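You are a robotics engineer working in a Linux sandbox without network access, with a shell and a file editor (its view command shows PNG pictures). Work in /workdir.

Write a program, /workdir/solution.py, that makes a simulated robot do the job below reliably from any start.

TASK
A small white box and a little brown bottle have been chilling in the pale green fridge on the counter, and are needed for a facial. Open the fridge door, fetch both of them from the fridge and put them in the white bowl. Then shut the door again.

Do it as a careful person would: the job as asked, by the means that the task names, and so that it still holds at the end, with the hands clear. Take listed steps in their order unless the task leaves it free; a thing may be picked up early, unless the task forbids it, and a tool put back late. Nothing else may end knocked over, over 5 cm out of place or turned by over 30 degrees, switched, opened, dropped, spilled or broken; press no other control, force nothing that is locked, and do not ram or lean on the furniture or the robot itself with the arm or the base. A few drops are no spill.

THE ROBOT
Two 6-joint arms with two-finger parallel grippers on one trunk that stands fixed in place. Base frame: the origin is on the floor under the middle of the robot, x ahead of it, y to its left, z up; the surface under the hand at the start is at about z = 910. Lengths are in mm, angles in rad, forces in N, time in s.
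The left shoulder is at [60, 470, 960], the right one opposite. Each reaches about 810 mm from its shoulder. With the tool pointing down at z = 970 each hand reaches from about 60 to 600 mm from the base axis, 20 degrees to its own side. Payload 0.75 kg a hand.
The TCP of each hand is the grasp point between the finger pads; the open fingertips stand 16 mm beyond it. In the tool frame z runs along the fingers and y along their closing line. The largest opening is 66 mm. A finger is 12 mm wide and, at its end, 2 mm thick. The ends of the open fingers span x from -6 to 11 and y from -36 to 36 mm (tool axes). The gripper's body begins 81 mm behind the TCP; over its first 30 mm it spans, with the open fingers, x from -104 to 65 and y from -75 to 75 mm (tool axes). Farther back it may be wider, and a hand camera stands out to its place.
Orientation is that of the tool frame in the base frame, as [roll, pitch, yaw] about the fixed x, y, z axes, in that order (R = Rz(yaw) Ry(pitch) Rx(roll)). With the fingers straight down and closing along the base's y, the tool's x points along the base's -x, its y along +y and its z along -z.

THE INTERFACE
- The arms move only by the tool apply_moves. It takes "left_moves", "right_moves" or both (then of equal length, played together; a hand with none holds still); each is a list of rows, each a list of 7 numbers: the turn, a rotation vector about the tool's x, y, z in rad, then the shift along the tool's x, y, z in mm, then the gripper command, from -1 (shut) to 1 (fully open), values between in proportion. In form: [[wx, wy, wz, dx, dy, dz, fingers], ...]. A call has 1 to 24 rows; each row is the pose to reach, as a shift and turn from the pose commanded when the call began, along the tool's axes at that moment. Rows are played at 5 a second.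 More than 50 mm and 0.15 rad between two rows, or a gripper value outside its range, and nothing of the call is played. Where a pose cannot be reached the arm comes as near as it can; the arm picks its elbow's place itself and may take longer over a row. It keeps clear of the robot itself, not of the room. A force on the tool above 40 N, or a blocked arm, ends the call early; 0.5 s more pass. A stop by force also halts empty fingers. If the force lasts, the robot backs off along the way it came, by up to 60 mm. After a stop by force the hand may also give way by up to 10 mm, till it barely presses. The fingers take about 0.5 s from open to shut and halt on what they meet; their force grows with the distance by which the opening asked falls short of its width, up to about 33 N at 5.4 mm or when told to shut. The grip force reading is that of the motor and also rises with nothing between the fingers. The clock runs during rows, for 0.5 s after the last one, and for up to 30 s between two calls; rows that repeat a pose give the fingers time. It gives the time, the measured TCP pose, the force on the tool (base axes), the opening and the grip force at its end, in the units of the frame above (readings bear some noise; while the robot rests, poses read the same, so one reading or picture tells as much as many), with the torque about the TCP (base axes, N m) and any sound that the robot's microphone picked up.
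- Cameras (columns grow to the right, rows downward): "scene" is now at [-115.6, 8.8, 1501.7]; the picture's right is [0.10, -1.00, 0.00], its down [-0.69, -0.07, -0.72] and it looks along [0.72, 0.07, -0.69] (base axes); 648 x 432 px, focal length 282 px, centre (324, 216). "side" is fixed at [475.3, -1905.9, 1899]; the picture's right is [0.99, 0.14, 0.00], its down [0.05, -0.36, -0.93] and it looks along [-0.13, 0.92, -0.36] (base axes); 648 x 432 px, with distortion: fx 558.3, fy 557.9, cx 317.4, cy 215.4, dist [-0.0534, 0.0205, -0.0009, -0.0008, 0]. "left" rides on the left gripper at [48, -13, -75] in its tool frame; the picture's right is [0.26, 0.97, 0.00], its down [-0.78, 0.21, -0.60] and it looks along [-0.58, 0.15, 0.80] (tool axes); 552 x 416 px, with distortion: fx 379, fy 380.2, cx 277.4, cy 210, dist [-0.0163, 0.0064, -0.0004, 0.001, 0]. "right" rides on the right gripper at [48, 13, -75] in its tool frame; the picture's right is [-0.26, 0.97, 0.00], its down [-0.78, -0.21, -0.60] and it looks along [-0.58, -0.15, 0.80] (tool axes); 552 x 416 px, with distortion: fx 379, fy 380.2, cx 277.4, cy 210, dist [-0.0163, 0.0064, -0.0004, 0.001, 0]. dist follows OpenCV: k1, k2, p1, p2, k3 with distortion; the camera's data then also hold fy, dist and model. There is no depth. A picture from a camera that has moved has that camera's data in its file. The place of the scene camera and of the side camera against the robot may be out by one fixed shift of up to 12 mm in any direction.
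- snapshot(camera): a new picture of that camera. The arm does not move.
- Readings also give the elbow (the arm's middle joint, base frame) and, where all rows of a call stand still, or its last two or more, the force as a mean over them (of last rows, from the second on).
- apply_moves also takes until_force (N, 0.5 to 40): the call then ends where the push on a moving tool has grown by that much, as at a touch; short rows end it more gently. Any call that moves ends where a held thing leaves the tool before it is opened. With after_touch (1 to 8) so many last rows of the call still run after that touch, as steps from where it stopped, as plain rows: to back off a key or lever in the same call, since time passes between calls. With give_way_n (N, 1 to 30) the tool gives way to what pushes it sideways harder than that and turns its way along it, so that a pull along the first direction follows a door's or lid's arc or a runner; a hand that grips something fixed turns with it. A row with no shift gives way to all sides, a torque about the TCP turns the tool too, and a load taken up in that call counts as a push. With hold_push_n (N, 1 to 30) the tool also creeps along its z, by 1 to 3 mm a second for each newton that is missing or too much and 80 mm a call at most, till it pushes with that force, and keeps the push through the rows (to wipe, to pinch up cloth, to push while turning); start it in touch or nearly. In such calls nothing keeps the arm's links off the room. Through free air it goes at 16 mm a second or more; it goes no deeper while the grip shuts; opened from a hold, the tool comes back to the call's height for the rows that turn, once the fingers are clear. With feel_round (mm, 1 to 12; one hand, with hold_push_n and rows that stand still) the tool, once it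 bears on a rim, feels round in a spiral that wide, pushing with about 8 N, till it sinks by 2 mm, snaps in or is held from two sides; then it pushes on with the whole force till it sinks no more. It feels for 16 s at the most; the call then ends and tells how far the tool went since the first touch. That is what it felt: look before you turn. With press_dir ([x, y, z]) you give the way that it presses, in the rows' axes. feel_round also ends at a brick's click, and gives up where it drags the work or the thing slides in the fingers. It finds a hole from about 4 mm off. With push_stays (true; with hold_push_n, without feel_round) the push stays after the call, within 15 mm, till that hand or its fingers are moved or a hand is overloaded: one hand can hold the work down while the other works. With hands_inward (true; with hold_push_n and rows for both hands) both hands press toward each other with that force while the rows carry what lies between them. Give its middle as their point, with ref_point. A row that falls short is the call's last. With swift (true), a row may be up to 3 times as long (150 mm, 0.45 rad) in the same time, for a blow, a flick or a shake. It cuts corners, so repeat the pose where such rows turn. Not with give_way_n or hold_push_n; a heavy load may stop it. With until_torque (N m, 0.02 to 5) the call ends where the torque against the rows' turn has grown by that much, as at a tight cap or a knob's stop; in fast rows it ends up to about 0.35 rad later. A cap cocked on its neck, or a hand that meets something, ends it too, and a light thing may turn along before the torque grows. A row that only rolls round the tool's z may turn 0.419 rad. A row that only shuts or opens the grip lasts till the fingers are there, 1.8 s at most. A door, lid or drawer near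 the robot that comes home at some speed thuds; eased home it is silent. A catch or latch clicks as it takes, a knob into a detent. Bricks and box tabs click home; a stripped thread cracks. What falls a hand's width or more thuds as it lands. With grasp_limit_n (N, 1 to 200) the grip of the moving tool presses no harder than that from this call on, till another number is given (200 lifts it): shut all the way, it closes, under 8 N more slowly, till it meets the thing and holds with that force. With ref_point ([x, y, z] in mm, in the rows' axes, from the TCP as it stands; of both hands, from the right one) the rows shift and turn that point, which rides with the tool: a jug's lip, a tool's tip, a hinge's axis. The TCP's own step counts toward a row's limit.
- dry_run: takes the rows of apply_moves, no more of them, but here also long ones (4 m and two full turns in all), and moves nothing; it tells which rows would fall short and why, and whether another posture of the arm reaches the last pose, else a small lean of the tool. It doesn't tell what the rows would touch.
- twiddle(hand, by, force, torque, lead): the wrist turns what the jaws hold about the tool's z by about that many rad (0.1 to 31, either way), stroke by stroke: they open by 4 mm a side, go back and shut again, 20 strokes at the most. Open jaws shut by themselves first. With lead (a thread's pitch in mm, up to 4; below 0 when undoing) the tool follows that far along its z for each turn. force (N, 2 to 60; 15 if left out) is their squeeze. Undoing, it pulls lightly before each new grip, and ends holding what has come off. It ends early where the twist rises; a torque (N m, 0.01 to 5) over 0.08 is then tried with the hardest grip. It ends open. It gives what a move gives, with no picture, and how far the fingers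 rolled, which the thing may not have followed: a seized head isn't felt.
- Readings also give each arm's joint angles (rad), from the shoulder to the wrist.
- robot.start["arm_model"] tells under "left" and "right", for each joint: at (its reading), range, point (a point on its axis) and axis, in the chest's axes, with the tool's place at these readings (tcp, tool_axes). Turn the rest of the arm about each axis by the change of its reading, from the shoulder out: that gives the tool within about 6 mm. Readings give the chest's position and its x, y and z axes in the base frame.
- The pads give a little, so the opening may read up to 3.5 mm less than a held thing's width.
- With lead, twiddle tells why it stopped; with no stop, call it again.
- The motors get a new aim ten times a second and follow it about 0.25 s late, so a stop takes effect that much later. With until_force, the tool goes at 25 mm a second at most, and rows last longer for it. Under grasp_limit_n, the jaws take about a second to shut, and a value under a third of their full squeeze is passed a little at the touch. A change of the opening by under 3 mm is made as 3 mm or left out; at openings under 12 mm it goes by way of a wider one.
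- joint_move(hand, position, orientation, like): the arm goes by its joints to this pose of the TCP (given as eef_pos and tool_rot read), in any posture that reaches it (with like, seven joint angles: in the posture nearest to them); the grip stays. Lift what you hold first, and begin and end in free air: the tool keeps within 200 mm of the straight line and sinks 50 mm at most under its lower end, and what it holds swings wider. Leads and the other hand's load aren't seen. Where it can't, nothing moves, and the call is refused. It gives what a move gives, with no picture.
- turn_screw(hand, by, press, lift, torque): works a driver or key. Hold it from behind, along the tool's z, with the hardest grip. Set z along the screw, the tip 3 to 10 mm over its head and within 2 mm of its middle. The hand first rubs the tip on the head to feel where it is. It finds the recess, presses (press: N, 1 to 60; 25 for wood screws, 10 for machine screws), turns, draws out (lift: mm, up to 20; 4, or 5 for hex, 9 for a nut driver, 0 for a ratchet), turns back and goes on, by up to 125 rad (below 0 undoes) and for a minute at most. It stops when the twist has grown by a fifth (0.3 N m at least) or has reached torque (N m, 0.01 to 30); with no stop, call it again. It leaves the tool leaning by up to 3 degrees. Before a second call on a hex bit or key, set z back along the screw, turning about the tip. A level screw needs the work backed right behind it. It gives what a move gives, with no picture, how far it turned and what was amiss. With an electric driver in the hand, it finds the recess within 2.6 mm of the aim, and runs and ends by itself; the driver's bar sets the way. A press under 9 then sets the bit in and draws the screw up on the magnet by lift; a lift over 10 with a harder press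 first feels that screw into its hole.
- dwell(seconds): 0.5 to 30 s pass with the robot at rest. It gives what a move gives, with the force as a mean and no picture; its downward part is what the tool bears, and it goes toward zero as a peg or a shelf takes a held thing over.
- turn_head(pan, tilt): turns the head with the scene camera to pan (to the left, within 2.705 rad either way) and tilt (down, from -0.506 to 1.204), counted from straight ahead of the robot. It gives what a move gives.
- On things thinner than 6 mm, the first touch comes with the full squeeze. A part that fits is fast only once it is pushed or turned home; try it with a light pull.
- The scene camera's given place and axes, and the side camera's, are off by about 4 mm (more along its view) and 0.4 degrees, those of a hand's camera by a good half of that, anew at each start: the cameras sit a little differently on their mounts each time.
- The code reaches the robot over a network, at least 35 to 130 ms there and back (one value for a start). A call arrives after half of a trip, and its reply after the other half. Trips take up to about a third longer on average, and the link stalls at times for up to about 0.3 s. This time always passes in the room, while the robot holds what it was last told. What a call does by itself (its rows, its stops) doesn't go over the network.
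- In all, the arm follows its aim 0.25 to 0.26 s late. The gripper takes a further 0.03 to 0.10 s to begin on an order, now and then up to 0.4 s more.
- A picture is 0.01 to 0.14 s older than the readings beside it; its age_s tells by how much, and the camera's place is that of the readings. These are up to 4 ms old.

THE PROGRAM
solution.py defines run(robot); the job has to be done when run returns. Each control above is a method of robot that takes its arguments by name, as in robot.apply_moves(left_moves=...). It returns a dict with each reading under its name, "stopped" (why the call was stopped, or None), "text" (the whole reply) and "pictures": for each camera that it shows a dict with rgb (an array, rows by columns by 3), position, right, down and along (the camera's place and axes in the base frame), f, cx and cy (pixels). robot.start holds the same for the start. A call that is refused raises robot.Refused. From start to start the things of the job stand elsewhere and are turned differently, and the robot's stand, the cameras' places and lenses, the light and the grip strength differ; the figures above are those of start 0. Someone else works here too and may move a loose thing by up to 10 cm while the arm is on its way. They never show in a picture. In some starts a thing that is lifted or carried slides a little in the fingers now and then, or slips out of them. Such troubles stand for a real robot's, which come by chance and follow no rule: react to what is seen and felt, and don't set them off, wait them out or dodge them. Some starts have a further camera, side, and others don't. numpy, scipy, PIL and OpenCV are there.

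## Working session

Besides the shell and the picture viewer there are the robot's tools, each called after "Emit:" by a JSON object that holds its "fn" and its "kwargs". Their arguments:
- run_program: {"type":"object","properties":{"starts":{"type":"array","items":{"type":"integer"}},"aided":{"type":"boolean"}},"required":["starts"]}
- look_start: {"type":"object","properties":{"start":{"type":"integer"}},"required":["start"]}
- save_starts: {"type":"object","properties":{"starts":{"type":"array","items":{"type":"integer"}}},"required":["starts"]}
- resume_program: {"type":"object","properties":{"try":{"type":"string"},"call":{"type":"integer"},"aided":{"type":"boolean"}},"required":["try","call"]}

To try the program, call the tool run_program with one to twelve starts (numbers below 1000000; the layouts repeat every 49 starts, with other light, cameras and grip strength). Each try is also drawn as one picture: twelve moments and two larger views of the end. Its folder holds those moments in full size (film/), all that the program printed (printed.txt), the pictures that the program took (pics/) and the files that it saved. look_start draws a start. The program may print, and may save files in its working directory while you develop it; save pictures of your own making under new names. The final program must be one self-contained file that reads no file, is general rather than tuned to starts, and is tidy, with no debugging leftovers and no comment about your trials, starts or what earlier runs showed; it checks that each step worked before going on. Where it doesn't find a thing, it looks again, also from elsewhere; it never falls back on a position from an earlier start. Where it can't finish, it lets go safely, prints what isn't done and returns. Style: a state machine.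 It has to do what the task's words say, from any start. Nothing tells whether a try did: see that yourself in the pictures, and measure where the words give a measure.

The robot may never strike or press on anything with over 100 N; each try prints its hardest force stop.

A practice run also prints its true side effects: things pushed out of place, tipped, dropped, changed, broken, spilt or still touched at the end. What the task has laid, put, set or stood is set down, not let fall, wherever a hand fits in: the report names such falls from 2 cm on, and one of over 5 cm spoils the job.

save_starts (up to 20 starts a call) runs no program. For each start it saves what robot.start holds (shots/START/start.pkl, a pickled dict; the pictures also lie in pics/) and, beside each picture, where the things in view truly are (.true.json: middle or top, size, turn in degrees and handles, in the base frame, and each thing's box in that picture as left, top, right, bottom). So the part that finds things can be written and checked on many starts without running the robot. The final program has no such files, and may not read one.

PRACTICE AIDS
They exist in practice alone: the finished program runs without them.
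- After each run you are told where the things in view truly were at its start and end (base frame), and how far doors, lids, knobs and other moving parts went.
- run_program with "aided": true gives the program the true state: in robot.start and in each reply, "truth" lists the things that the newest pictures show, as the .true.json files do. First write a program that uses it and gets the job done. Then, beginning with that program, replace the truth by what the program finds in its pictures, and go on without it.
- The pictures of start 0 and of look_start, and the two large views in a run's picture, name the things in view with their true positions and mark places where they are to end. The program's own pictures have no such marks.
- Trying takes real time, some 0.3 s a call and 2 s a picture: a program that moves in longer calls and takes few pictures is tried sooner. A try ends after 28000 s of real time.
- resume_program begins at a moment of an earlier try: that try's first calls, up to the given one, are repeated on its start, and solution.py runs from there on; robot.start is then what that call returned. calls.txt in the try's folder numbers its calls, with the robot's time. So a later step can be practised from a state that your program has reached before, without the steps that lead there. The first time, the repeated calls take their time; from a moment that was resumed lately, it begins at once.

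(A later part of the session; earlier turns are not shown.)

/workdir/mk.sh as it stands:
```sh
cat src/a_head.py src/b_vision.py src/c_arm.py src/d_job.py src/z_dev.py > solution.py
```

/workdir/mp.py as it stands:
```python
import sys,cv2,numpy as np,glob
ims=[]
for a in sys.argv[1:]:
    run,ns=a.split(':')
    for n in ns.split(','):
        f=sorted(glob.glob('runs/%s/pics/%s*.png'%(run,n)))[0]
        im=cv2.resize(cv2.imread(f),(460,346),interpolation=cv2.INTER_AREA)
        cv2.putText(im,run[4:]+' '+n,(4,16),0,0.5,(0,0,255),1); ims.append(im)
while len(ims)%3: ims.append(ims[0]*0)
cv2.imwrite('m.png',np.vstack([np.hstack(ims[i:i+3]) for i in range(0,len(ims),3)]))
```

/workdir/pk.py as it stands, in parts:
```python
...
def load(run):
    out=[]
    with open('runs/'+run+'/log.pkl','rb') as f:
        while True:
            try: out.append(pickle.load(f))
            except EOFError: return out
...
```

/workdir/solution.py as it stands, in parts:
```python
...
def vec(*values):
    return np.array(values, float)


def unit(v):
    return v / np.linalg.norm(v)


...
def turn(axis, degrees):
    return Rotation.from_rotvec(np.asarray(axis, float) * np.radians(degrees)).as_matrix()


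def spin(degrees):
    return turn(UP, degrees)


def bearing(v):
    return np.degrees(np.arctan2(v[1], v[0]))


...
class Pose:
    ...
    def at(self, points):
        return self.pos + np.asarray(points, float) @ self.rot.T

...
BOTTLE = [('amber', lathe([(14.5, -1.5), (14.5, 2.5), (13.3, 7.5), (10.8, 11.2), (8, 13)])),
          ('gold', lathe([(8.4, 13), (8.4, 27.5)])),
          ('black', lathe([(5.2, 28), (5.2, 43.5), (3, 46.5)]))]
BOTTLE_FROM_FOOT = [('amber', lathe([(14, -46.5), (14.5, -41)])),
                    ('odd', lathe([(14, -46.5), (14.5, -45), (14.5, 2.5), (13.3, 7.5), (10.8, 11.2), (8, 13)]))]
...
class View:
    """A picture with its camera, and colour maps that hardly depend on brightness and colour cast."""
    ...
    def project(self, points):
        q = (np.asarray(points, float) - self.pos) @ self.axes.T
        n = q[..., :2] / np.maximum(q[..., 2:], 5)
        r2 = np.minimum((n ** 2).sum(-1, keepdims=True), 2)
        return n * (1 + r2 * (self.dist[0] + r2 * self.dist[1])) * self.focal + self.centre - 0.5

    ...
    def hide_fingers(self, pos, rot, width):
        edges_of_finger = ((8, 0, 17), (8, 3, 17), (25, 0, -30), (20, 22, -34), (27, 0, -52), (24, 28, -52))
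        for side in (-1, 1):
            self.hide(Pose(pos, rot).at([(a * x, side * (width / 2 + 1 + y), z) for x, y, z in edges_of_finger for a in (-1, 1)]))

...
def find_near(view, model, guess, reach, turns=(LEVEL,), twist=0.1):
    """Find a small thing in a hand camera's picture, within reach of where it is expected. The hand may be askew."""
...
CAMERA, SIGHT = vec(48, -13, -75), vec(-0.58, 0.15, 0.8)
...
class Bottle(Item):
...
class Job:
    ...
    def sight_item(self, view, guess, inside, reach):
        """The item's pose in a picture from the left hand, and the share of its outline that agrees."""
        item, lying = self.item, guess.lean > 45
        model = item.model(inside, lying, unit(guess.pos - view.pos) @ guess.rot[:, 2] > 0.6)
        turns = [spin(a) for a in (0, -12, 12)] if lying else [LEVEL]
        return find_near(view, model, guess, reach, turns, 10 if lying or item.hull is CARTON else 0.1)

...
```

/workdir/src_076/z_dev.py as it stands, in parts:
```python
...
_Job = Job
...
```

View /workdir/m.png

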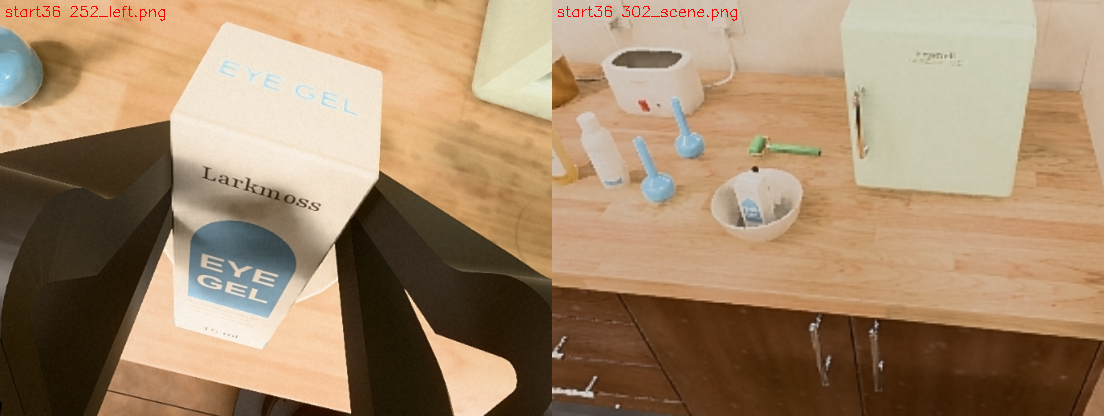

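Emit:
{"fn": "run_program", "kwargs": {"starts": [3236,3240,3244,3248,3252,3256,3260,3264,3268,3272,3276,3280]}}

```text
start 3236: the program ran to its end; ended at 179 s after 141 calls; force stops 0; side effects: none; picture: runs/077_start3236/film.png
truly, at the start (base frame, mm): skincare fridge door middle [463.0, -49.0, 1070.0], turned to 0.0 degrees (shut 0.0, open 115.0); manicure soak bowl middle [403.0, 282.0, 938.0], turned -23.0 degrees; coconut oil bottle middle [430.0, 510.0, 979.0], turned -90.0 degrees; cooling globe middle [400.0, 410.0, 972.0], turned 90.0 degrees; almond oil bottle middle [430.0, 610.0, 979.0], turned -90.0 degrees; cooling globe middle [520.0, 410.0, 972.0], turned 90.0 degrees; teal wax pot middle [400.0, 730.0, 954.0], turned 90.0 degrees; jade roller stone middle [550.0, 295.0, 921.0], turned to 1.6 degrees (shut 0.0, open 360.0); skincare fridge middle [620.0, -50.0, 1065.0], turned -90.0 degrees; massage oil warmer power switch middle [626.0, 555.0, 945.0], turned to -10.0 degrees (shut -10.0, open 10.0); jade roller middle [550.0, 233.0, 918.0], turned 180.0 degrees; massage oil warmer middle [680.0, 550.0, 965.0], turned -90.0 degrees
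truly, at the end (base frame, mm): skincare fridge door middle [460.0, -49.0, 1070.0], turned to 0.0 degrees (shut 0.0, open 115.0); lavender oil bottle middle [426.0, 284.0, 960.0], turned 103.0 degrees; manicure soak bowl middle [403.0, 282.0, 938.0], turned -23.0 degrees; eye gel box middle [389.0, 286.0, 966.0], turned 97.0 degrees; coconut oil bottle middle [430.0, 510.0, 979.0], turned -90.0 degrees; cooling globe middle [400.0, 410.0, 972.0], turned 90.0 degrees; almond oil bottle middle [430.0, 610.0, 979.0], turned -90.0 degrees; cooling globe middle [520.0, 410.0, 972.0], turned 90.0 degrees; teal wax pot middle [400.0, 730.0, 954.0], turned 90.0 degrees; jade roller stone middle [550.0, 295.0, 921.0], turned to 1.6 degrees (shut 0.0, open 360.0)
truly, parts that move: skincare fridge door turns from 0 (shut) to 115 (open) degrees: 0 at the start, 0 to 98.6 on the way, 0 at the end; jade roller stone turns from 0 (shut) to 360 (open) degrees: 1.6 at the start, 1.6 to 1.6 on the way, 1.6 at the end; massage oil warmer power switch turns from -10 (shut) to 10 (open) degrees: -10 at the start, -10 to -10 on the way, -10 at the end
Both are in the bowl and the door is shut.

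start 3240: the program ran to its end; ended at 172 s after 147 calls; force stops 0; side effects: none; picture: runs/077_start3240/film.png
truly, at the start (base frame, mm): skincare fridge door middle [463.0, -49.0, 1070.0], turned to 0.0 degrees (shut 0.0, open 115.0); manicure soak bowl middle [347.0, 194.0, 938.0], turned -43.0 degrees; eye gel box middle [500.0, -70.0, 1010.0], turned 90.0 degrees; coconut oil bottle middle [430.0, 510.0, 979.0], turned -90.0 degrees; cooling globe middle [400.0, 410.0, 972.0], turned 90.0 degrees; almond oil bottle middle [430.0, 610.0, 979.0], turned -90.0 degrees; cooling globe middle [520.0, 410.0, 972.0], turned 90.0 degrees; skincare fridge power switch middle [530.0, -189.0, 960.0], turned to -10.0 degrees (shut -10.0, open 10.0); teal wax pot middle [400.0, 730.0, 954.0], turned 90.0 degrees; jade roller stone middle [550.0, 295.0, 921.0], turned to 1.6 degrees (shut 0.0, open 360.0); skincare fridge middle [620.0, -50.0, 1065.0], turned -90.0 degrees; massage oil warmer power switch middle [626.0, 555.0, 945.0], turned to -10.0 degrees (shut -10.0, open 10.0); jade roller middle [550.0, 233.0, 918.0], turned 180.0 degrees; massage oil warmer middle [680.0, 550.0, 965.0], turned -90.0 degrees
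truly, at the end (base frame, mm): skincare fridge door middle [460.0, -49.0, 1070.0], turned to 0.0 degrees (shut 0.0, open 115.0); lavender oil bottle middle [361.0, 193.0, 960.0], turned 83.0 degrees; manicure soak bowl middle [347.0, 194.0, 938.0], turned -43.0 degrees; eye gel box middle [327.0, 195.0, 966.0], turned 68.0 degrees; coconut oil bottle middle [430.0, 510.0, 979.0], turned -90.0 degrees; cooling globe middle [400.0, 410.0, 972.0], turned 90.0 degrees; almond oil bottle middle [430.0, 610.0, 979.0], turned -90.0 degrees; cooling globe middle [520.0, 410.0, 972.0], turned 90.0 degrees; teal wax pot middle [400.0, 730.0, 954.0], turned 90.0 degrees; jade roller stone middle [550.0, 295.0, 921.0], turned to 1.6 degrees (shut 0.0, open 360.0); skincare fridge power switch middle [524.0, -190.0, 960.0], turned to -10.0 degrees (shut -10.0, open 10.0)
truly, parts that move: skincare fridge door turns from 0 (shut) to 115 (open) degrees: 0 at the start, 0 to 98.6 on the way, 0 at the end; skincare fridge power switch turns from -10 (shut) to 10 (open) degrees: -10 at the start, -10 to -10 on the way, -10 at the end; jade roller stone turns from 0 (shut) to 360 (open) degrees: 1.6 at the start, 1.6 to 1.6 on the way, 1.6 at the end; massage oil warmer power switch turns from -10 (shut) to 10 (open) degrees: -10 at the start, -10 to -10 on the way, -10 at the end
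Both are in the bowl and the door is shut.

start 3244: the program ran to its end; ended at 183 s after 150 calls; force stops 0; side effects: none; picture: runs/077_start3244/film.png
truly, at the start (base frame, mm): skincare fridge door middle [463.0, -149.0, 1070.0], turned to 0.0 degrees (shut 0.0, open 115.0); manicure soak bowl middle [345.0, 131.0, 938.0], turned 146.0 degrees; almond oil bottle middle [430.0, 510.0, 979.0], turned -90.0 degrees; coconut oil bottle middle [430.0, 410.0, 979.0], turned -90.0 degrees; cooling globe middle [400.0, 310.0, 972.0], turned 90.0 degrees; teal wax pot middle [400.0, 630.0, 954.0], turned 90.0 degrees; skincare fridge power switch middle [530.0, -289.0, 960.0], turned to -10.0 degrees (shut -10.0, open 10.0); cooling globe middle [520.0, 310.0, 972.0], turned 90.0 degrees; skincare fridge middle [620.0, -150.0, 1065.0], turned -90.0 degrees; massage oil warmer power switch middle [626.0, 455.0, 945.0], turned to -10.0 degrees (shut -10.0, open 10.0); massage oil warmer middle [680.0, 450.0, 965.0], turned -90.0 degrees
truly, at the end (base frame, mm): skincare fridge door middle [459.0, -142.0, 1070.0], turned to 0.0 degrees (shut 0.0, open 115.0); lavender oil bottle middle [364.0, 121.0, 961.0], turned 83.0 degrees; manicure soak bowl middle [345.0, 131.0, 938.0], turned 146.0 degrees; eye gel box middle [331.0, 146.0, 966.0], turned 110.0 degrees; coconut oil bottle middle [430.0, 410.0, 979.0], turned -90.0 degrees; almond oil bottle middle [430.0, 510.0, 979.0], turned -90.0 degrees; cooling globe middle [400.0, 310.0, 972.0], turned 90.0 degrees; teal wax pot middle [400.0, 630.0, 954.0], turned 90.0 degrees; skincare fridge power switch middle [523.0, -284.0, 960.0], turned to -10.0 degrees (shut -10.0, open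 10.0); cooling globe middle [520.0, 310.0, 972.0], turned 90.0 degrees; massage oil warmer power switch middle [626.0, 455.0, 945.0], turned to -10.0 degrees (shut -10.0, open 10.0)
truly, parts that move: skincare fridge door turns from 0 (shut) to 115 (open) degrees: 0 at the start, 0 to 97.5 on the way, 0 at the end; skincare fridge power switch turns from -10 (shut) to 10 (open) degrees: -10 at the start, -10 to -10 on the way, -10 at the end; massage oil warmer power switch turns from -10 (shut) to 10 (open) degrees: -10 at the start, -10 to -10 on the way, -10 at the end; jade roller stone turns from 0 (shut) to 360 (open) degrees: 1.6 at the start, 1.6 to 1.6 on the way, 1.6 at the end
Both are in the bowl and the door is shut.

start 3248: the program ran to its end; ended at 204 s after 166 calls; force stops 0; side effects: none; picture: runs/077_start3248/film.png
truly, at the start (base frame, mm): skincare fridge door middle [513.0, -49.0, 1070.0], turned to 0.0 degrees (shut 0.0, open 115.0); manicure soak bowl middle [420.0, 167.0, 938.0], turned -175.0 degrees; coconut oil bottle middle [480.0, 510.0, 979.0], turned -90.0 degrees; cooling globe middle [450.0, 410.0, 972.0], turned 90.0 degrees; almond oil bottle middle [480.0, 610.0, 979.0], turned -90.0 degrees; cooling globe middle [570.0, 410.0, 972.0], turned 90.0 degrees; teal wax pot middle [450.0, 730.0, 954.0], turned 90.0 degrees; jade roller stone middle [600.0, 295.0, 921.0], turned to 1.6 degrees (shut 0.0, open 360.0); skincare fridge middle [670.0, -50.0, 1065.0], turned -90.0 degrees; massage oil warmer power switch middle [676.0, 555.0, 945.0], turned to -10.0 degrees (shut -10.0, open 10.0)
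truly, at the end (base frame, mm): skincare fridge door middle [510.0, -48.0, 1070.0], turned to 0.0 degrees (shut 0.0, open 115.0); lavender oil bottle middle [440.0, 154.0, 960.0], turned 91.0 degrees; manicure soak bowl middle [420.0, 167.0, 938.0], turned -175.0 degrees; eye gel box middle [406.0, 158.0, 966.0], turned 105.0 degrees; cooling globe middle [450.0, 410.0, 972.0], turned 90.0 degrees; coconut oil bottle middle [480.0, 510.0, 979.0], turned -90.0 degrees; almond oil bottle middle [480.0, 610.0, 979.0], turned -90.0 degrees; cooling globe middle [570.0, 410.0, 972.0], turned 90.0 degrees; teal wax pot middle [450.0, 730.0, 954.0], turned 90.0 degrees
truly, parts that move: skincare fridge door turns from 0 (shut) to 115 (open) degrees: 0 at the start, 0 to 100.6 on the way, 0 at the end; jade roller stone turns from 0 (shut) to 360 (open) degrees: 1.6 at the start, 1.6 to 1.6 on the way, 1.6 at the end; massage oil warmer power switch turns from -10 (shut) to 10 (open) degrees: -10 at the start, -10 to -10 on the way, -10 at the end
Both are in the bowl and the door is shut.

start 3252: the program ran to its end; ended at 207 s after 165 calls; force stops 0; side effects: none; picture: runs/077_start3252/film.png
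truly, at the start (base frame, mm): skincare fridge door middle [513.0, 1.0, 1070.0], turned to 0.0 degrees (shut 0.0, open 115.0); manicure soak bowl middle [384.0, 222.0, 938.0], turned 166.0 degrees; cooling globe middle [450.0, 460.0, 972.0], turned 90.0 degrees
truly, at the end (base frame, mm): skincare fridge door middle [511.0, 4.0, 1070.0], turned to 0.0 degrees (shut 0.0, open 115.0); lavender oil bottle middle [409.0, 219.0, 961.0], turned 96.0 degrees; manicure soak bowl middle [384.0, 222.0, 938.0], turned 166.0 degrees; eye gel box middle [368.0, 225.0, 966.0], turned 88.0 degrees; cooling globe middle [450.0, 460.0, 972.0], turned 90.0 degrees; coconut oil bottle middle [480.0, 560.0, 979.0], turned -90.0 degrees; almond oil bottle middle [480.0, 660.0, 979.0], turned -90.0 degrees; cooling globe middle [570.0, 460.0, 972.0], turned 90.0 degrees; jade roller stone middle [600.0, 345.0, 921.0], turned to 1.6 degrees (shut 0.0, open 360.0)
truly, parts that move: skincare fridge door turns from 0 (shut) to 115 (open) degrees: 0 at the start, 0 to 96.3 on the way, 0 at the end; jade roller stone turns from 0 (shut) to 360 (open) degrees: 1.6 at the start, 1.6 to 1.6 on the way, 1.6 at the end; skincare fridge power switch turns from -10 (shut) to 10 (open) degrees: -10 at the start, -10 to -10 on the way, -10 at the end
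Both are in the bowl and the door is shut.

start 3256: the program ran to its end; ended at 183 s after 150 calls; force stops 0; side effects: none; picture: runs/077_start3256/film.png
truly, at the start (base frame, mm): skincare fridge door middle [463.0, -49.0, 1070.0], turned to 0.0 degrees (shut 0.0, open 115.0); manicure soak bowl middle [308.0, 172.0, 938.0], turned -44.0 degrees; coconut oil bottle middle [430.0, 510.0, 979.0], turned -90.0 degrees; cooling globe middle [400.0, 410.0, 972.0], turned 90.0 degrees; almond oil bottle middle [430.0, 610.0, 979.0], turned -90.0 degrees; cooling globe middle [520.0, 410.0, 972.0], turned 90.0 degrees; teal wax pot middle [400.0, 730.0, 954.0], turned 90.0 degrees; skincare fridge middle [620.0, -50.0, 1065.0], turned -90.0 degrees; jade roller stone middle [550.0, 295.0, 921.0], turned to 1.6 degrees (shut 0.0, open 360.0); massage oil warmer power switch middle [626.0, 555.0, 945.0], turned to -10.0 degrees (shut -10.0, open 10.0); jade roller middle [550.0, 233.0, 918.0], turned -180.0 degrees; massage oil warmer middle [680.0, 550.0, 965.0], turned -90.0 degrees
truly, at the end (base frame, mm): skincare fridge door middle [458.0, -48.0, 1070.0], turned to 0.0 degrees (shut 0.0, open 115.0); lavender oil bottle middle [328.0, 162.0, 960.0], turned 80.0 degrees; manicure soak bowl middle [308.0, 172.0, 938.0], turned -44.0 degrees; eye gel box middle [289.0, 177.0, 966.0], turned 71.0 degrees; coconut oil bottle middle [430.0, 510.0, 979.0], turned -90.0 degrees; cooling globe middle [400.0, 410.0, 972.0], turned 90.0 degrees; almond oil bottle middle [430.0, 610.0, 979.0], turned -90.0 degrees; cooling globe middle [520.0, 410.0, 972.0], turned 90.0 degrees; teal wax pot middle [400.0, 730.0, 954.0], turned 90.0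 degrees; jade roller stone middle [550.0, 295.0, 921.0], turned to 1.6 degrees (shut 0.0, open 360.0)
truly, parts that move: skincare fridge door turns from 0 (shut) to 115 (open) degrees: 0 at the start, 0 to 98.9 on the way, 0 at the end; jade roller stone turns from 0 (shut) to 360 (open) degrees: 1.6 at the start, 1.6 to 1.6 on the way, 1.6 at the end; massage oil warmer power switch turns from -10 (shut) to 10 (open) degrees: -10 at the start, -10 to -10 on the way, -10 at the end; skincare fridge power switch turns from -10 (shut) to 10 (open) degrees: -10 at the start, -10 to -10 on the way, -10 at the end
Both are in the bowl and the door is shut.

start 3260: the program ran to its end; ended at 218 s after 187 calls; force stops 0; side effects: none; picture: runs/077_start3260/film.png
truly, at the start (base frame, mm): skincare fridge door middle [563.0, 51.0, 1070.0], turned to 0.0 degrees (shut 0.0, open 115.0); manicure soak bowl middle [487.0, 214.0, 938.0], turned 103.0 degrees
truly, at the end (base frame, mm): skincare fridge door middle [562.0, 51.0, 1070.0], turned to 0.0 degrees (shut 0.0, open 115.0); manicure soak bowl middle [471.0, 251.0, 938.0], turned 101.0 degrees; eye gel box middle [455.0, 255.0, 966.0], turned 86.0 degrees; cooling globe middle [500.0, 510.0, 972.0], turned 90.0 degrees; coconut oil bottle middle [530.0, 610.0, 979.0], turned -90.0 degrees; almond oil bottle middle [530.0, 710.0, 979.0], turned -90.0 degrees; cooling globe middle [620.0, 510.0, 972.0], turned 90.0 degrees
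truly, parts that move: skincare fridge door turns from 0 (shut) to 115 (open) degrees: 0 at the start, 0 to 95.8 on the way, 0 at the end; jade roller stone turns from 0 (shut) to 360 (open) degrees: 1.6 at the start, 1.6 to 1.6 on the way, 1.6 at the end; skincare fridge power switch turns from -10 (shut) to 10 (open) degrees: -10 at the start, -10 to -10 on the way, -10 at the end
Both are in the bowl and the door is shut.

start 3264: the program ran to its end; ended at 177 s after 146 calls; force stops 0; side effects: none; picture: runs/077_start3264/film.png
truly, at the start (base frame, mm): skincare fridge door middle [463.0, -49.0, 1070.0], turned to 0.0 degrees (shut 0.0, open 115.0); manicure soak bowl middle [323.0, 245.0, 938.0], turned 78.0 degrees; coconut oil bottle middle [430.0, 510.0, 979.0], turned -90.0 degrees; cooling globe middle [400.0, 410.0, 972.0], turned 90.0 degrees; almond oil bottle middle [430.0, 610.0, 979.0], turned -90.0 degrees; cooling globe middle [520.0, 410.0, 972.0], turned 90.0 degrees; skincare fridge power switch middle [530.0, -189.0, 960.0], turned to -10.0 degrees (shut -10.0, open 10.0); teal wax pot middle [400.0, 730.0, 954.0], turned 90.0 degrees; skincare fridge middle [620.0, -50.0, 1065.0], turned -90.0 degrees; jade roller stone middle [550.0, 295.0, 921.0], turned to 1.6 degrees (shut 0.0, open 360.0); massage oil warmer power switch middle [626.0, 555.0, 945.0], turned to -10.0 degrees (shut -10.0, open 10.0); jade roller middle [550.0, 233.0, 918.0], turned 180.0 degrees; massage oil warmer middle [680.0, 550.0, 965.0], turned -90.0 degrees
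truly, at the end (base frame, mm): skincare fridge door middle [462.0, -48.0, 1070.0], turned to 0.0 degrees (shut 0.0, open 115.0); lavender oil bottle middle [342.0, 239.0, 960.0], turned 88.0 degrees; manicure soak bowl middle [323.0, 245.0, 938.0], turned 78.0 degrees; eye gel box middle [304.0, 241.0, 966.0], turned 95.0 degrees; coconut oil bottle middle [430.0, 510.0, 979.0], turned -90.0 degrees; cooling globe middle [400.0, 410.0, 972.0], turned 90.0 degrees; almond oil bottle middle [430.0, 610.0, 979.0], turned -90.0 degrees; cooling globe middle [520.0, 410.0, 972.0], turned 90.0 degrees; teal wax pot middle [400.0, 730.0, 954.0], turned 90.0 degrees; jade roller stone middle [550.0, 295.0, 921.0], turned to 1.6 degrees (shut 0.0, open 360.0); skincare fridge power switch middle [529.0, -188.0, 960.0], turned to -10.0 degrees (shut -10.0, open 10.0)
truly, parts that move: skincare fridge door turns from 0 (shut) to 115 (open) degrees: 0 at the start, 0 to 95.3 on the way, 0 at the end; skincare fridge power switch turns from -10 (shut) to 10 (open) degrees: -10 at the start, -10 to -10 on the way, -10 at the end; jade roller stone turns from 0 (shut) to 360 (open) degrees: 1.6 at the start, 1.6 to 1.6 on the way, 1.6 at the end; massage oil warmer power switch turns from -10 (shut) to 10 (open) degrees: -10 at the start, -10 to -10 on the way, -10 at the end
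Both are in the bowl and the door is shut.

start 3268: the program ran to its end; ended at 166 s after 146 calls; force stops 0; side effects: none; picture: runs/077_start3268/film.png
truly, at the start (base frame, mm): skincare fridge door middle [463.0, -49.0, 1070.0], turned to 0.0 degrees (shut 0.0, open 115.0); manicure soak bowl middle [346.0, 208.0, 938.0], turned 163.0 degrees; coconut oil bottle middle [430.0, 510.0, 979.0], turned -90.0 degrees; cooling globe middle [400.0, 410.0, 972.0], turned 90.0 degrees; almond oil bottle middle [430.0, 610.0, 979.0], turned -90.0 degrees; cooling globe middle [520.0, 410.0, 972.0], turned 90.0 degrees; teal wax pot middle [400.0, 730.0, 954.0], turned 90.0 degrees; skincare fridge middle [620.0, -50.0, 1065.0], turned -90.0 degrees; jade roller stone middle [550.0, 295.0, 921.0], turned to 1.6 degrees (shut 0.0, open 360.0); massage oil warmer power switch middle [626.0, 555.0, 945.0], turned to -10.0 degrees (shut -10.0, open 10.0); jade roller middle [550.0, 233.0, 918.0], turned 180.0 degrees; massage oil warmer middle [680.0, 550.0, 965.0], turned -90.0 degrees
truly, at the end (base frame, mm): skincare fridge door middle [455.0, -47.0, 1070.0], turned to 0.0 degrees (shut 0.0, open 115.0); lavender oil bottle middle [366.0, 199.0, 961.0], turned 93.0 degrees; manicure soak bowl middle [346.0, 208.0, 938.0], turned 163.0 degrees; eye gel box middle [328.0, 210.0, 966.0], turned 80.0 degrees; coconut oil bottle middle [430.0, 510.0, 979.0], turned -90.0 degrees; cooling globe middle [400.0, 410.0, 972.0], turned 90.0 degrees; almond oil bottle middle [430.0, 610.0, 979.0], turned -90.0 degrees; cooling globe middle [520.0, 410.0, 972.0], turned 90.0 degrees; teal wax pot middle [400.0, 730.0, 954.0], turned 90.0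 degrees; jade roller stone middle [550.0, 295.0, 921.0], turned to 1.6 degrees (shut 0.0, open 360.0)
truly, parts that move: skincare fridge door turns from 0 (shut) to 115 (open) degrees: 0 at the start, 0 to 97.5 on the way, 0 at the end; jade roller stone turns from 0 (shut) to 360 (open) degrees: 1.6 at the start, 1.6 to 1.6 on the way, 1.6 at the end; massage oil warmer power switch turns from -10 (shut) to 10 (open) degrees: -10 at the start, -10 to -10 on the way, -10 at the end; skincare fridge power switch turns from -10 (shut) to 10 (open) degrees: -10 at the start, -10 to -10 on the way, -10 at the end
Both are in the bowl and the door is shut.

start 3272: the program ran to its end; ended at 287 s after 238 calls; force stops 0; side effects: lavender oil was dropped, not set down; lavender oil bottle was let fall 6 cm into its place; picture: runs/077_start3272/film.png
truly, at the start (base frame, mm): skincare fridge door middle [513.0, 1.0, 1070.0], turned to 0.0 degrees (shut 0.0, open 115.0); manicure soak bowl middle [487.0, 308.0, 938.0], turned 2.0 degrees; cooling globe middle [450.0, 460.0, 972.0], turned 90.0 degrees; jade roller middle [600.0, 283.0, 918.0], turned 180.0 degrees; jade roller stone middle [600.0, 345.0, 921.0], turned to 1.6 degrees (shut 0.0, open 360.0); cooling globe middle [570.0, 460.0, 972.0], turned 90.0 degrees
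truly, at the end (base frame, mm): skincare fridge door middle [364.0, -131.0, 1070.0], turned to 96.0 degrees (shut 0.0, open 115.0); lavender oil bottle middle [513.0, 26.0, 953.0], turned 138.0 degrees; manicure soak bowl middle [487.0, 308.0, 938.0], turned 2.0 degrees; eye gel box middle [507.0, 311.0, 966.0], turned 106.0 degrees; cooling globe middle [450.0, 460.0, 972.0], turned 90.0 degrees; coconut oil bottle middle [480.0, 560.0, 979.0], turned -90.0 degrees; almond oil bottle middle [480.0, 660.0, 979.0], turned -90.0 degrees; cooling globe middle [570.0, 460.0, 972.0], turned 90.0 degrees
truly, parts that move: skincare fridge door turns from 0 (shut) to 115 (open) degrees: 0 at the start, 0 to 96 on the way, 96 at the end; jade roller stone turns from 0 (shut) to 360 (open) degrees: 1.6 at the start, 1.6 to 1.6 on the way, 1.6 at the end; massage oil warmer power switch turns from -10 (shut) to 10 (open) degrees: -10 at the start, -10 to -10 on the way, -10 at the end
lift: the bottle slipped out of the fingers
pick: the bottle isn't where it seemed to be
search: I can't find the bottle
pick: the bottle isn't where it seemed to be
pick: the bottle isn't where it seemed to be
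pick: the hand has no room to take the bottle
search: I can't find the bottle
Not done: the bottle is not in the bowl; the door may not be shut

start 3276: the program ran to its end; ended at 178 s after 140 calls; force stops 0; side effects: none; picture: runs/077_start3276/film.png
truly, at the start (base frame, mm): skincare fridge door middle [463.0, -49.0, 1070.0], turned to 0.0 degrees (shut 0.0, open 115.0); manicure soak bowl middle [329.0, 162.0, 938.0], turned -165.0 degrees; coconut oil bottle middle [430.0, 510.0, 979.0], turned -90.0 degrees; cooling globe middle [400.0, 410.0, 972.0], turned 90.0 degrees; almond oil bottle middle [430.0, 610.0, 979.0], turned -90.0 degrees; cooling globe middle [520.0, 410.0, 972.0], turned 90.0 degrees; teal wax pot middle [400.0, 730.0, 954.0], turned 90.0 degrees; skincare fridge middle [620.0, -50.0, 1065.0], turned -90.0 degrees; jade roller stone middle [550.0, 295.0, 921.0], turned to 1.6 degrees (shut 0.0, open 360.0); massage oil warmer power switch middle [626.0, 555.0, 945.0], turned to -10.0 degrees (shut -10.0, open 10.0); jade roller middle [550.0, 233.0, 918.0], turned 180.0 degrees; massage oil warmer middle [680.0, 550.0, 965.0], turned -90.0 degrees
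truly, at the end (base frame, mm): skincare fridge door middle [462.0, -49.0, 1070.0], turned to 0.0 degrees (shut 0.0, open 115.0); lavender oil bottle middle [357.0, 154.0, 961.0], turned 82.0 degrees; manicure soak bowl middle [329.0, 162.0, 938.0], turned -165.0 degrees; eye gel box middle [312.0, 165.0, 966.0], turned 84.0 degrees; coconut oil bottle middle [430.0, 510.0, 979.0], turned -90.0 degrees; cooling globe middle [400.0, 410.0, 972.0], turned 90.0 degrees; almond oil bottle middle [430.0, 610.0, 979.0], turned -90.0 degrees; cooling globe middle [520.0, 410.0, 972.0], turned 90.0 degrees; teal wax pot middle [400.0, 730.0, 954.0], turned 90.0 degrees; jade roller stone middle [550.0, 295.0, 921.0], turned to 1.6 degrees (shut 0.0, open 360.0)
truly, parts that move: skincare fridge door turns from 0 (shut) to 115 (open) degrees: 0 at the start, 0 to 94.9 on the way, 0 at the end; jade roller stone turns from 0 (shut) to 360 (open) degrees: 1.6 at the start, 1.6 to 1.6 on the way, 1.6 at the end; massage oil warmer power switch turns from -10 (shut) to 10 (open) degrees: -10 at the start, -10 to -10 on the way, -10 at the end; skincare fridge power switch turns from -10 (shut) to 10 (open) degrees: -10 at the start, -10 to -10 on the way, -10 at the end
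Both are in the bowl and the door is shut.

start 3280: the program ran to its end; ended at 200 s after 167 calls; force stops 0; side effects: none; picture: runs/077_start3280/film.png
truly, at the start (base frame, mm): skincare fridge door middle [463.0, -49.0, 1070.0], turned to 0.0 degrees (shut 0.0, open 115.0); manicure soak bowl middle [429.0, 246.0, 938.0], turned -179.0 degrees; coconut oil bottle middle [430.0, 510.0, 979.0], turned -90.0 degrees; cooling globe middle [400.0, 410.0, 972.0], turned 90.0 degrees; almond oil bottle middle [430.0, 610.0, 979.0], turned -90.0 degrees; skincare fridge power switch middle [530.0, -189.0, 960.0], turned to -10.0 degrees (shut -10.0, open 10.0); cooling globe middle [520.0, 410.0, 972.0], turned 90.0 degrees; teal wax pot middle [400.0, 730.0, 954.0], turned 90.0 degrees; skincare fridge middle [620.0, -50.0, 1065.0], turned -90.0 degrees; jade roller stone middle [550.0, 295.0, 921.0], turned to 1.6 degrees (shut 0.0, open 360.0); massage oil warmer power switch middle [626.0, 555.0, 945.0], turned to -10.0 degrees (shut -10.0, open 10.0); jade roller middle [550.0, 233.0, 918.0], turned 180.0 degrees; massage oil warmer middle [680.0, 550.0, 965.0], turned -90.0 degrees
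truly, at the end (base frame, mm): skincare fridge door middle [462.0, -49.0, 1070.0], turned to 0.0 degrees (shut 0.0, open 115.0); lavender oil bottle middle [449.0, 247.0, 961.0], turned 99.0 degrees; manicure soak bowl middle [429.0, 246.0, 938.0], turned -180.0 degrees; eye gel box middle [407.0, 243.0, 966.0], turned 88.0 degrees; coconut oil bottle middle [430.0, 510.0, 979.0], turned -90.0 degrees; cooling globe middle [400.0, 410.0, 972.0], turned 90.0 degrees; almond oil bottle middle [430.0, 610.0, 979.0], turned -90.0 degrees; cooling globe middle [520.0, 410.0, 972.0], turned 90.0 degrees; teal wax pot middle [400.0, 730.0, 954.0], turned 90.0 degrees; jade roller stone middle [550.0, 295.0, 921.0], turned to 1.6 degrees (shut 0.0, open 360.0)
truly, parts that move: skincare fridge door turns from 0 (shut) to 115 (open) degrees: 0 at the start, 0 to 96 on the way, 0 at the end; skincare fridge power switch turns from -10 (shut) to 10 (open) degrees: -10 at the start, -10 to -10 on the way, -10 at the end; jade roller stone turns from 0 (shut) to 360 (open) degrees: 1.6 at the start, 1.6 to 1.6 on the way, 1.6 at the end; massage oil warmer power switch turns from -10 (shut) to 10 (open) degrees: -10 at the start, -10 to -10 on the way, -10 at the end
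shut_door: the handle is not between the fingers
Both are in the bowl and the door is shut.
```

```bash
cd /workdir && ls runs/077_start3272/pics/*.png | xargs -n1 basename | tr '\n' ' '; echo; sed -n 55,135p runs/077_start3272/calls.txt | cut -c1-150
```

```text
000_left.png 000_right.png 000_scene.png 000_side.png 004_scene.png 007_scene.png 008_left.png 014_left.png 018_left.png 021_left.png 026_scene.png 048_scene.png 055_scene.png 058_right.png 062_right.png 064_right.png 078_scene.png 080_left.png 084_left.png 086_left.png 099_scene.png 101_scene.png 102_left.png 105_scene.png 112_left.png 117_left.png 123_scene.png 125_scene.png 126_left.png 129_scene.png 131_left.png 133_left.png 135_left.png 138_left.png 142_scene.png 146_left.png 148_left.png 152_left.png 161_scene.png 162_left.png 164_scene.png 165_left.png 174_scene.png 175_left.png 179_scene.png 181_scene.png 182_left.png 185_scene.png 187_left.png 196_left.png 200_left.png 206_scene.png 208_scene.png 209_left.png 212_scene.png 215_left.png 220_scene.png 222_scene.png 223_left.png 226_scene.png 228_left.png 230_left.png 236_scene.png 238_scene.png 239_left.png 242_scene.png 244_left.png 246_left.png 248_left.png 250_left.png 254_scene.png 
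55 59.8 s snapshot
56 61.2 s apply_moves
57 61.3 s snapshot
58 62.5 s apply_moves
59 63.7 s apply_moves
60 64.9 s apply_moves
61 67.1 s apply_moves
62 69.3 s apply_moves
63 71.5 s apply_moves
64 73.5 s apply_moves
65 74.5 s apply_moves
66 75.7 s apply_moves
67 78.4 s joint_move
68 78.5 s snapshot
69 81.9 s apply_moves
70 82.0 s snapshot
71 83.9 s apply_moves
72 84.9 s apply_moves
73 85.0 s snapshot
74 86.3 s apply_moves
75 86.4 s snapshot
76 87.8 s apply_moves
77 88.8 s apply_moves
78 91.4 s apply_moves
79 92.6 s apply_moves
80 93.5 s apply_moves
81 95.5 s apply_moves
82 96.8 s apply_moves
83 98.4 s apply_moves
84 99.8 s apply_moves
85 101.0 s apply_moves
86 101.1 s snapshot
87 103.0 s apply_moves
88 103.1 s snapshot
89 103.3 s snapshot
90 105.0 s apply_moves
91 106.2 s apply_moves
92 106.3 s snapshot
93 107.5 s apply_moves
94 111.5 s joint_move
95 113.8 s apply_moves
96 114.8 s apply_moves
97 115.8 s apply_moves
98 115.9 s snapshot
99 119.1 s apply_moves
100 120.1 s apply_moves
101 121.0 s apply_moves
102 121.1 s snapshot
103 122.6 s apply_moves
104 124.6 s apply_moves
105 126.3 s apply_moves
106 128.6 s joint_move
107 128.7 s snapshot
108 130.7 s apply_moves
109 130.7 s snapshot
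110 130.9 s snapshot
111 133.0 s apply_moves
112 134.2 s apply_moves
113 134.3 s snapshot
114 136.7 s apply_moves
115 136.8 s snapshot
116 139.1 s apply_moves
117 139.2 s snapshot
118 141.4 s apply_moves
119 141.5 s snapshot
120 143.7 s apply_moves
121 143.8 s snapshot
122 145.6 s apply_moves
123 147.2 s apply_moves
124 148.2 s apply_moves
125 148.3 s snapshot
126 151.7 s apply_moves
127 152.7 s apply_moves
128 153.6 s apply_moves
129 153.7 s snapshot
130 155.2 s apply_moves
131 155.3 s snapshot
132 156.6 s apply_moves
133 157.6 s apply_moves
134 157.7 s snapshot
135 158.9 s apply_moves
```

View /workdir/runs/077_start3272/film.png

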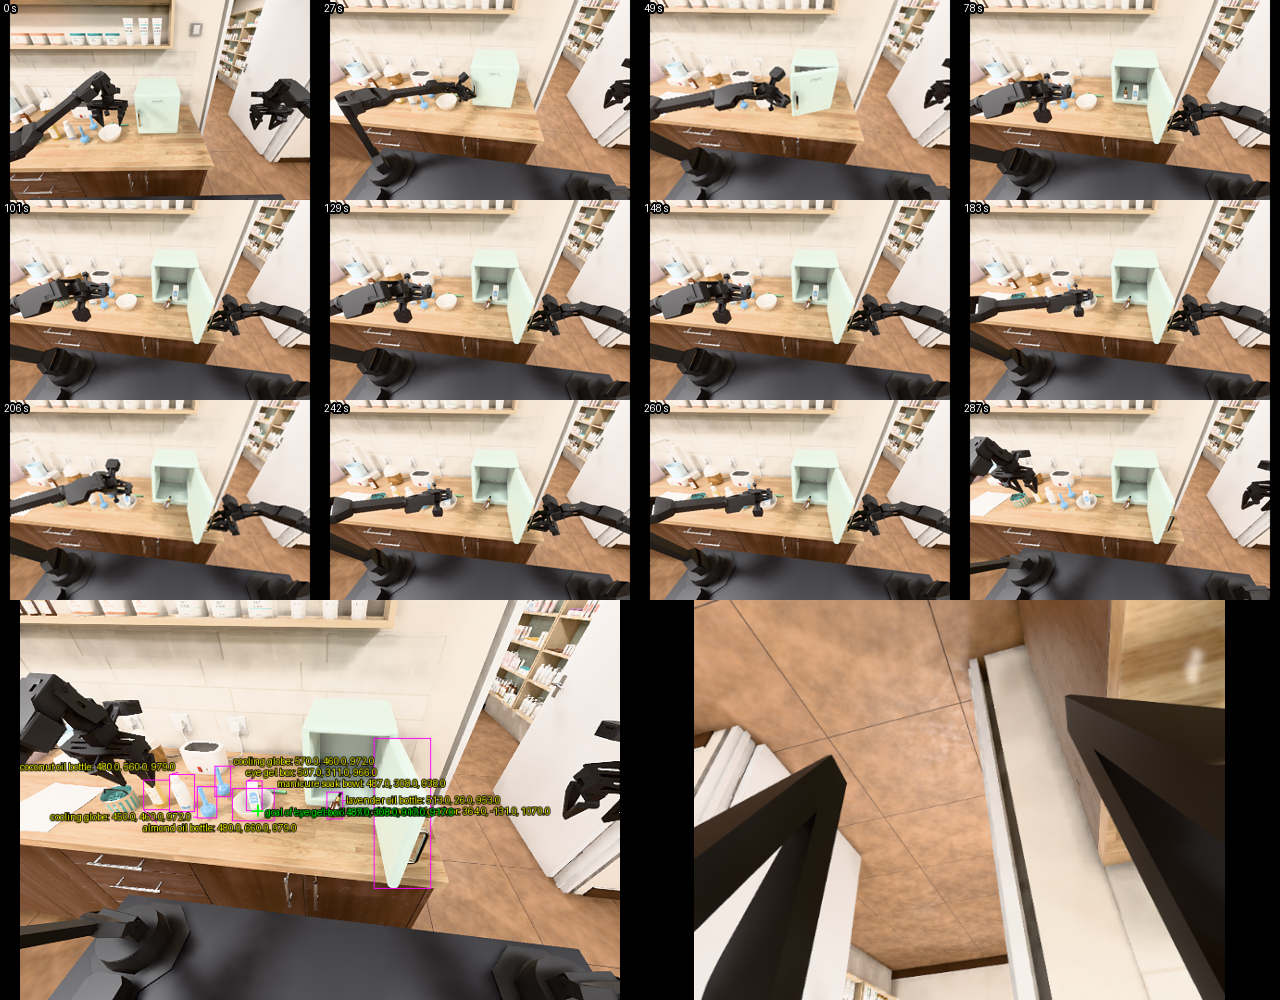

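```bash
cd /workdir && python3 mp.py 077_start3272:086,105,112,117,131,133,187,196,200,215,228,244
```

```text
(no output)
```

View /workdir/m.png

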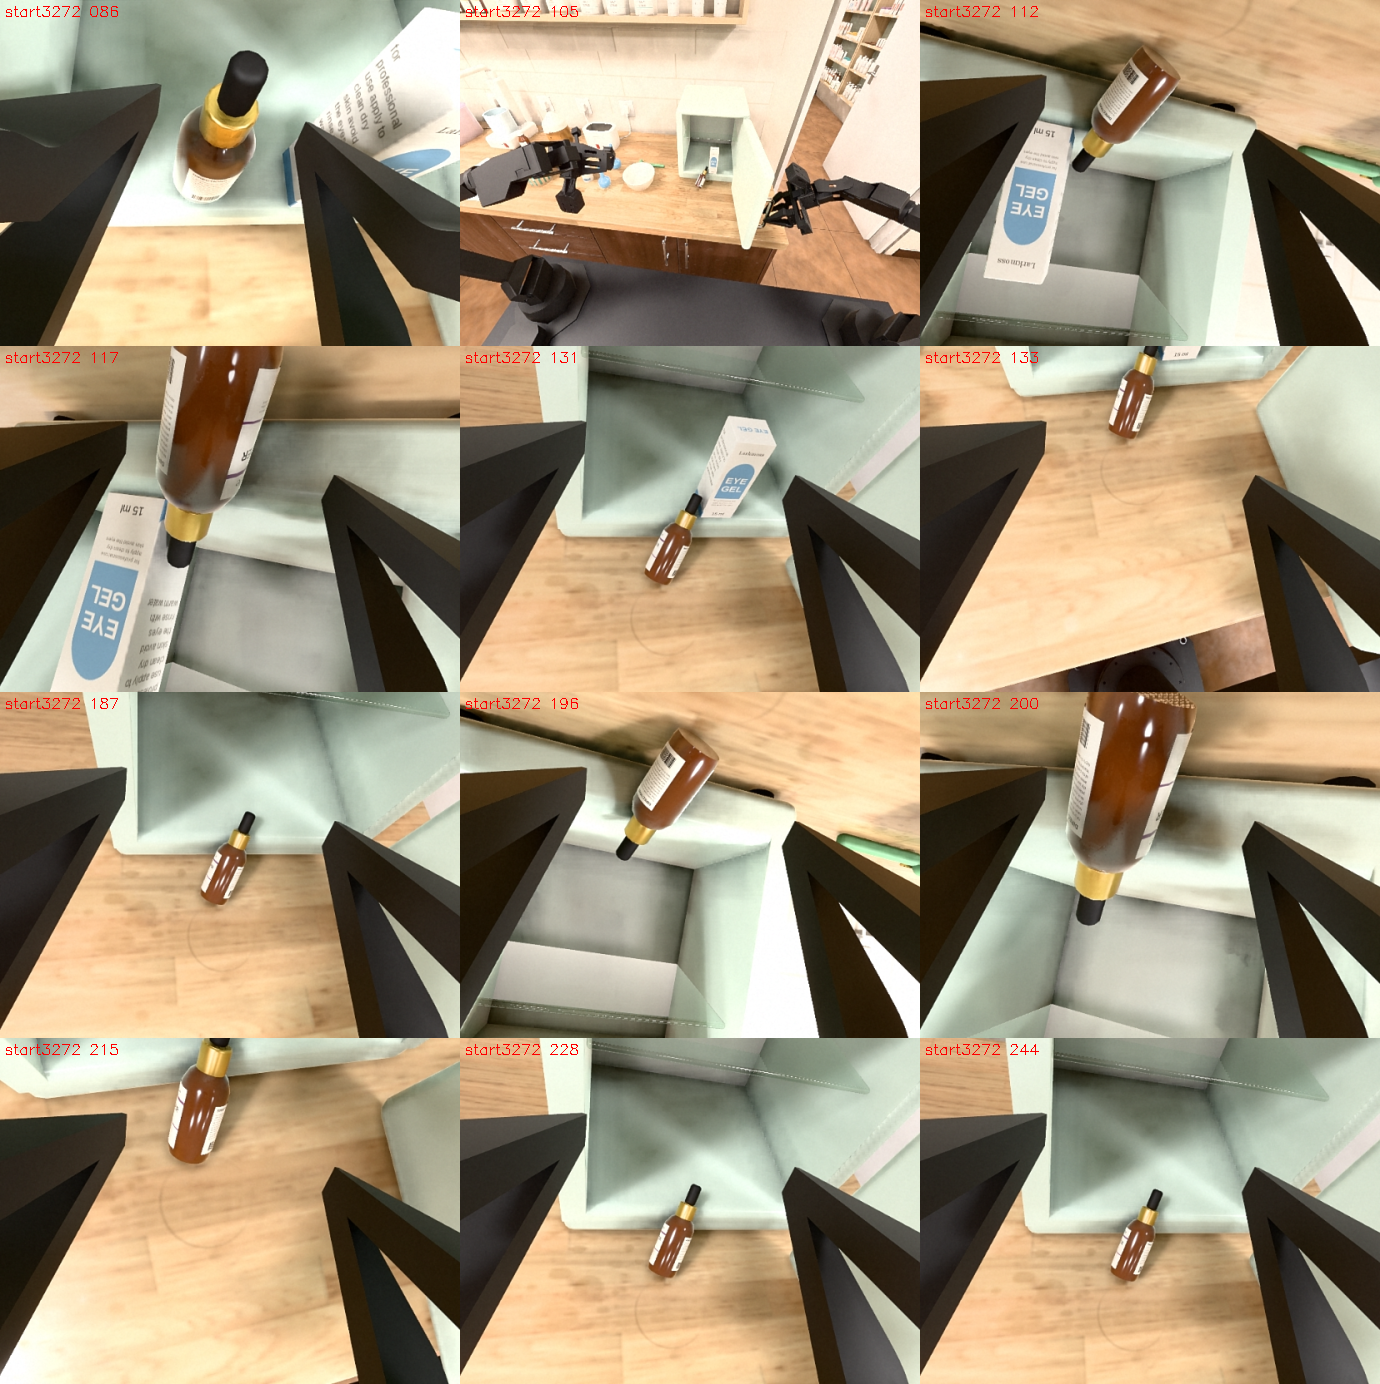

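```bash
cd /workdir && sh mk.sh && cat t70.py | head -20; cat > t79.py <<'E'
import numpy as np,json,cv2
import solution as S
from solution import *
np.set_printoptions(precision=2,suppress=True)
def pic(run,n):
    f='runs/%s/pics/%s'%(run,n); d=json.load(open(f+'.json')); d['rgb']=cv2.imread(f+'.png')[...,::-1]; return d
def hand(v):
    A=np.array([[0.26,0.97,0],[-0.78,0.21,-0.6],[-0.58,0.15,0.8]]); u,_,vt=np.linalg.svd(A); A=u@vt
    R=v.axes.T@A; return Pose(v.pos-R@CAMERA,R)
run='077_start3272'
j=S._Job.__new__(S._Job); j.item=Bottle()
ims=[]
for pair in (('112_left','117_left'),('196_left','200_left')):
    g=Pose(vec(513,26,953),spin(-20)@turn((0,1,0),48))
    for n,reach in zip(pair,(45,15)):
        p=pic(run,n); v=View(p); h=hand(v); v.hide_fingers(h.pos,h.rot,66)
        print(n,'hand',h.pos,h.rot[:,2],'dot',unit(g.pos-v.pos)@g.rot[:,2])
        im=np.ascontiguousarray(p['rgb'][...,::-1])
        for name,m,c in (('B',BOTTLE,(0,255,0)),('F',BOTTLE_FROM_FOOT,(255,0,0))):
            s,q=find_near(v,m,g,reach,[spin(a) for a in (0,-12,12)],10)
            print('  ',name,s.pos,'lean %.0f head %.0f q%.2f'%(s.lean,bearing(s.rot[:,2]),q))
            for _,part in m: cv2.polylines(im,[cv2.convexHull(v.project(s.at(part)).astype(np.int32))],True,c,1)
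        g,q=j.sight_item(v,g,False,reach)
        ims.append(im)
cv2.imwrite('m.png',np.vstack([np.hstack(ims[:2]),np.hstack(ims[2:])]))
E
python3 t79.py; tail -22 runs/069_start3222/solution.py
```

```text
import json,numpy as np,cv2
from solution import *
def pic(run,n):
    d=json.load(open('runs/%s/pics/%s.json'%(run,n))); d['rgb']=cv2.imread('runs/%s/pics/%s.png'%(run,n))[...,::-1]; return d
def hand(v):
    A=np.array([[0.26,0.97,0],[-0.78,0.21,-0.6],[-0.58,0.15,0.8]]);u,_,vt=np.linalg.svd(A);A=u@vt
    R=v.axes.T@A; return Pose(v.pos-R@CAMERA,R)
if __name__=='__main__':
    np.set_printoptions(precision=1,suppress=True)
    for n in ('145_left','148_left','150_left','166_left','169_left','178_left'):
        v=View(pic('071_start3239',n));h=hand(v)
        print(n,h.pos,'heading %.0f pitch %.0f'%(bearing(h.rot[:,2]),-np.degrees(np.arcsin(h.rot[2,2]))))
    for n in ('166_left','169_left'):
        v=View(pic('071_start3239',n));h=hand(v);item=Box()
        for nm,m in (('full',item.in_hand),('paper',[('paper',CARTON)]),('lid+paper',item.in_hand[:2])):
            model=[(a,p-UP*item.grip_height) for a,p in m];o=[]
            for lean in range(-42,90,7):
                turns=[h.rot@tool(0,lean,180).T@spin(b) for b in (0,7)]
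                s,q=best_fit(v,model,h.at(grid(np.arange(-18,28,3),span(3,3),np.arange(-18,28,3))),turns,9,4,(4,4,4))
                o.append('%d:%.2f'%(lean,q))
112_left hand [391.92  15.05 995.74] [ 0.76 -0.   -0.65] dot 0.4768414763201212
   B [551.41  -0.69 955.71] lean 34 head -58 q0.51
   F [509.25   2.39 959.45] lean 51 head -31 q0.53
117_left hand [490.15  34.09 971.75] [ 0.59 -0.44 -0.68] dot 0.30933938582945086
   B [521.31   0.51 955.18] lean 32 head -40 q0.40
   F [548.81  21.41 958.19] lean 32 head -41 q0.26
196_left hand [394.26  18.23 999.06] [ 0.76 -0.   -0.65] dot 0.46733688867908274
   B [540.32   4.54 956.9 ] lean 35 head -50 q0.50
   F [510.43   5.53 958.86] lean 50 head -25 q0.57
200_left hand [485.57  33.95 967.13] [ 0.66 -0.33 -0.68] dot 0.36316266565470046
   B [539.1   -6.32 956.55] lean 27 head -38 q0.33
   F [528.55   7.01 945.73] lean 40 head -28 q0.31
class Job(_Job):
    def __init__(s, robot):
        robot.job = s
        _Job.__init__(s, robot)
_run = run
def run(robot):
    _run(Spy(robot))

_J2 = Job
class Job(_J2):
    def survey(self):
        with open('/workdir/runs/068_start3222/log.pkl','rb') as f:
            while True:
                t,c,x=pickle.load(f)
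                if 'find_item' in t and c=='scene': break
        self.before=View(x['pictures']['scene'])
        self.fridge=Pose(vec(637.3,-45.6,910),spin(-0.2)); self.bowl=Pose(vec(366.4,265,910)); self.bowl_at_first=self.bowl.pos
        self.bowl_shift=self.left.shift=vec(-18.6,-15.3,9.4); self.item_shift=vec(-28.4,-14.5,12.7); self.angle=95; self.door_is_shut=False
        self.item=self.items[0]; self.item.way_out=[1]; self.tries['bottle']=1; self.tries['lift']=1
        return 'find_item'
    def shut_door(self):
        return 'finish'
```

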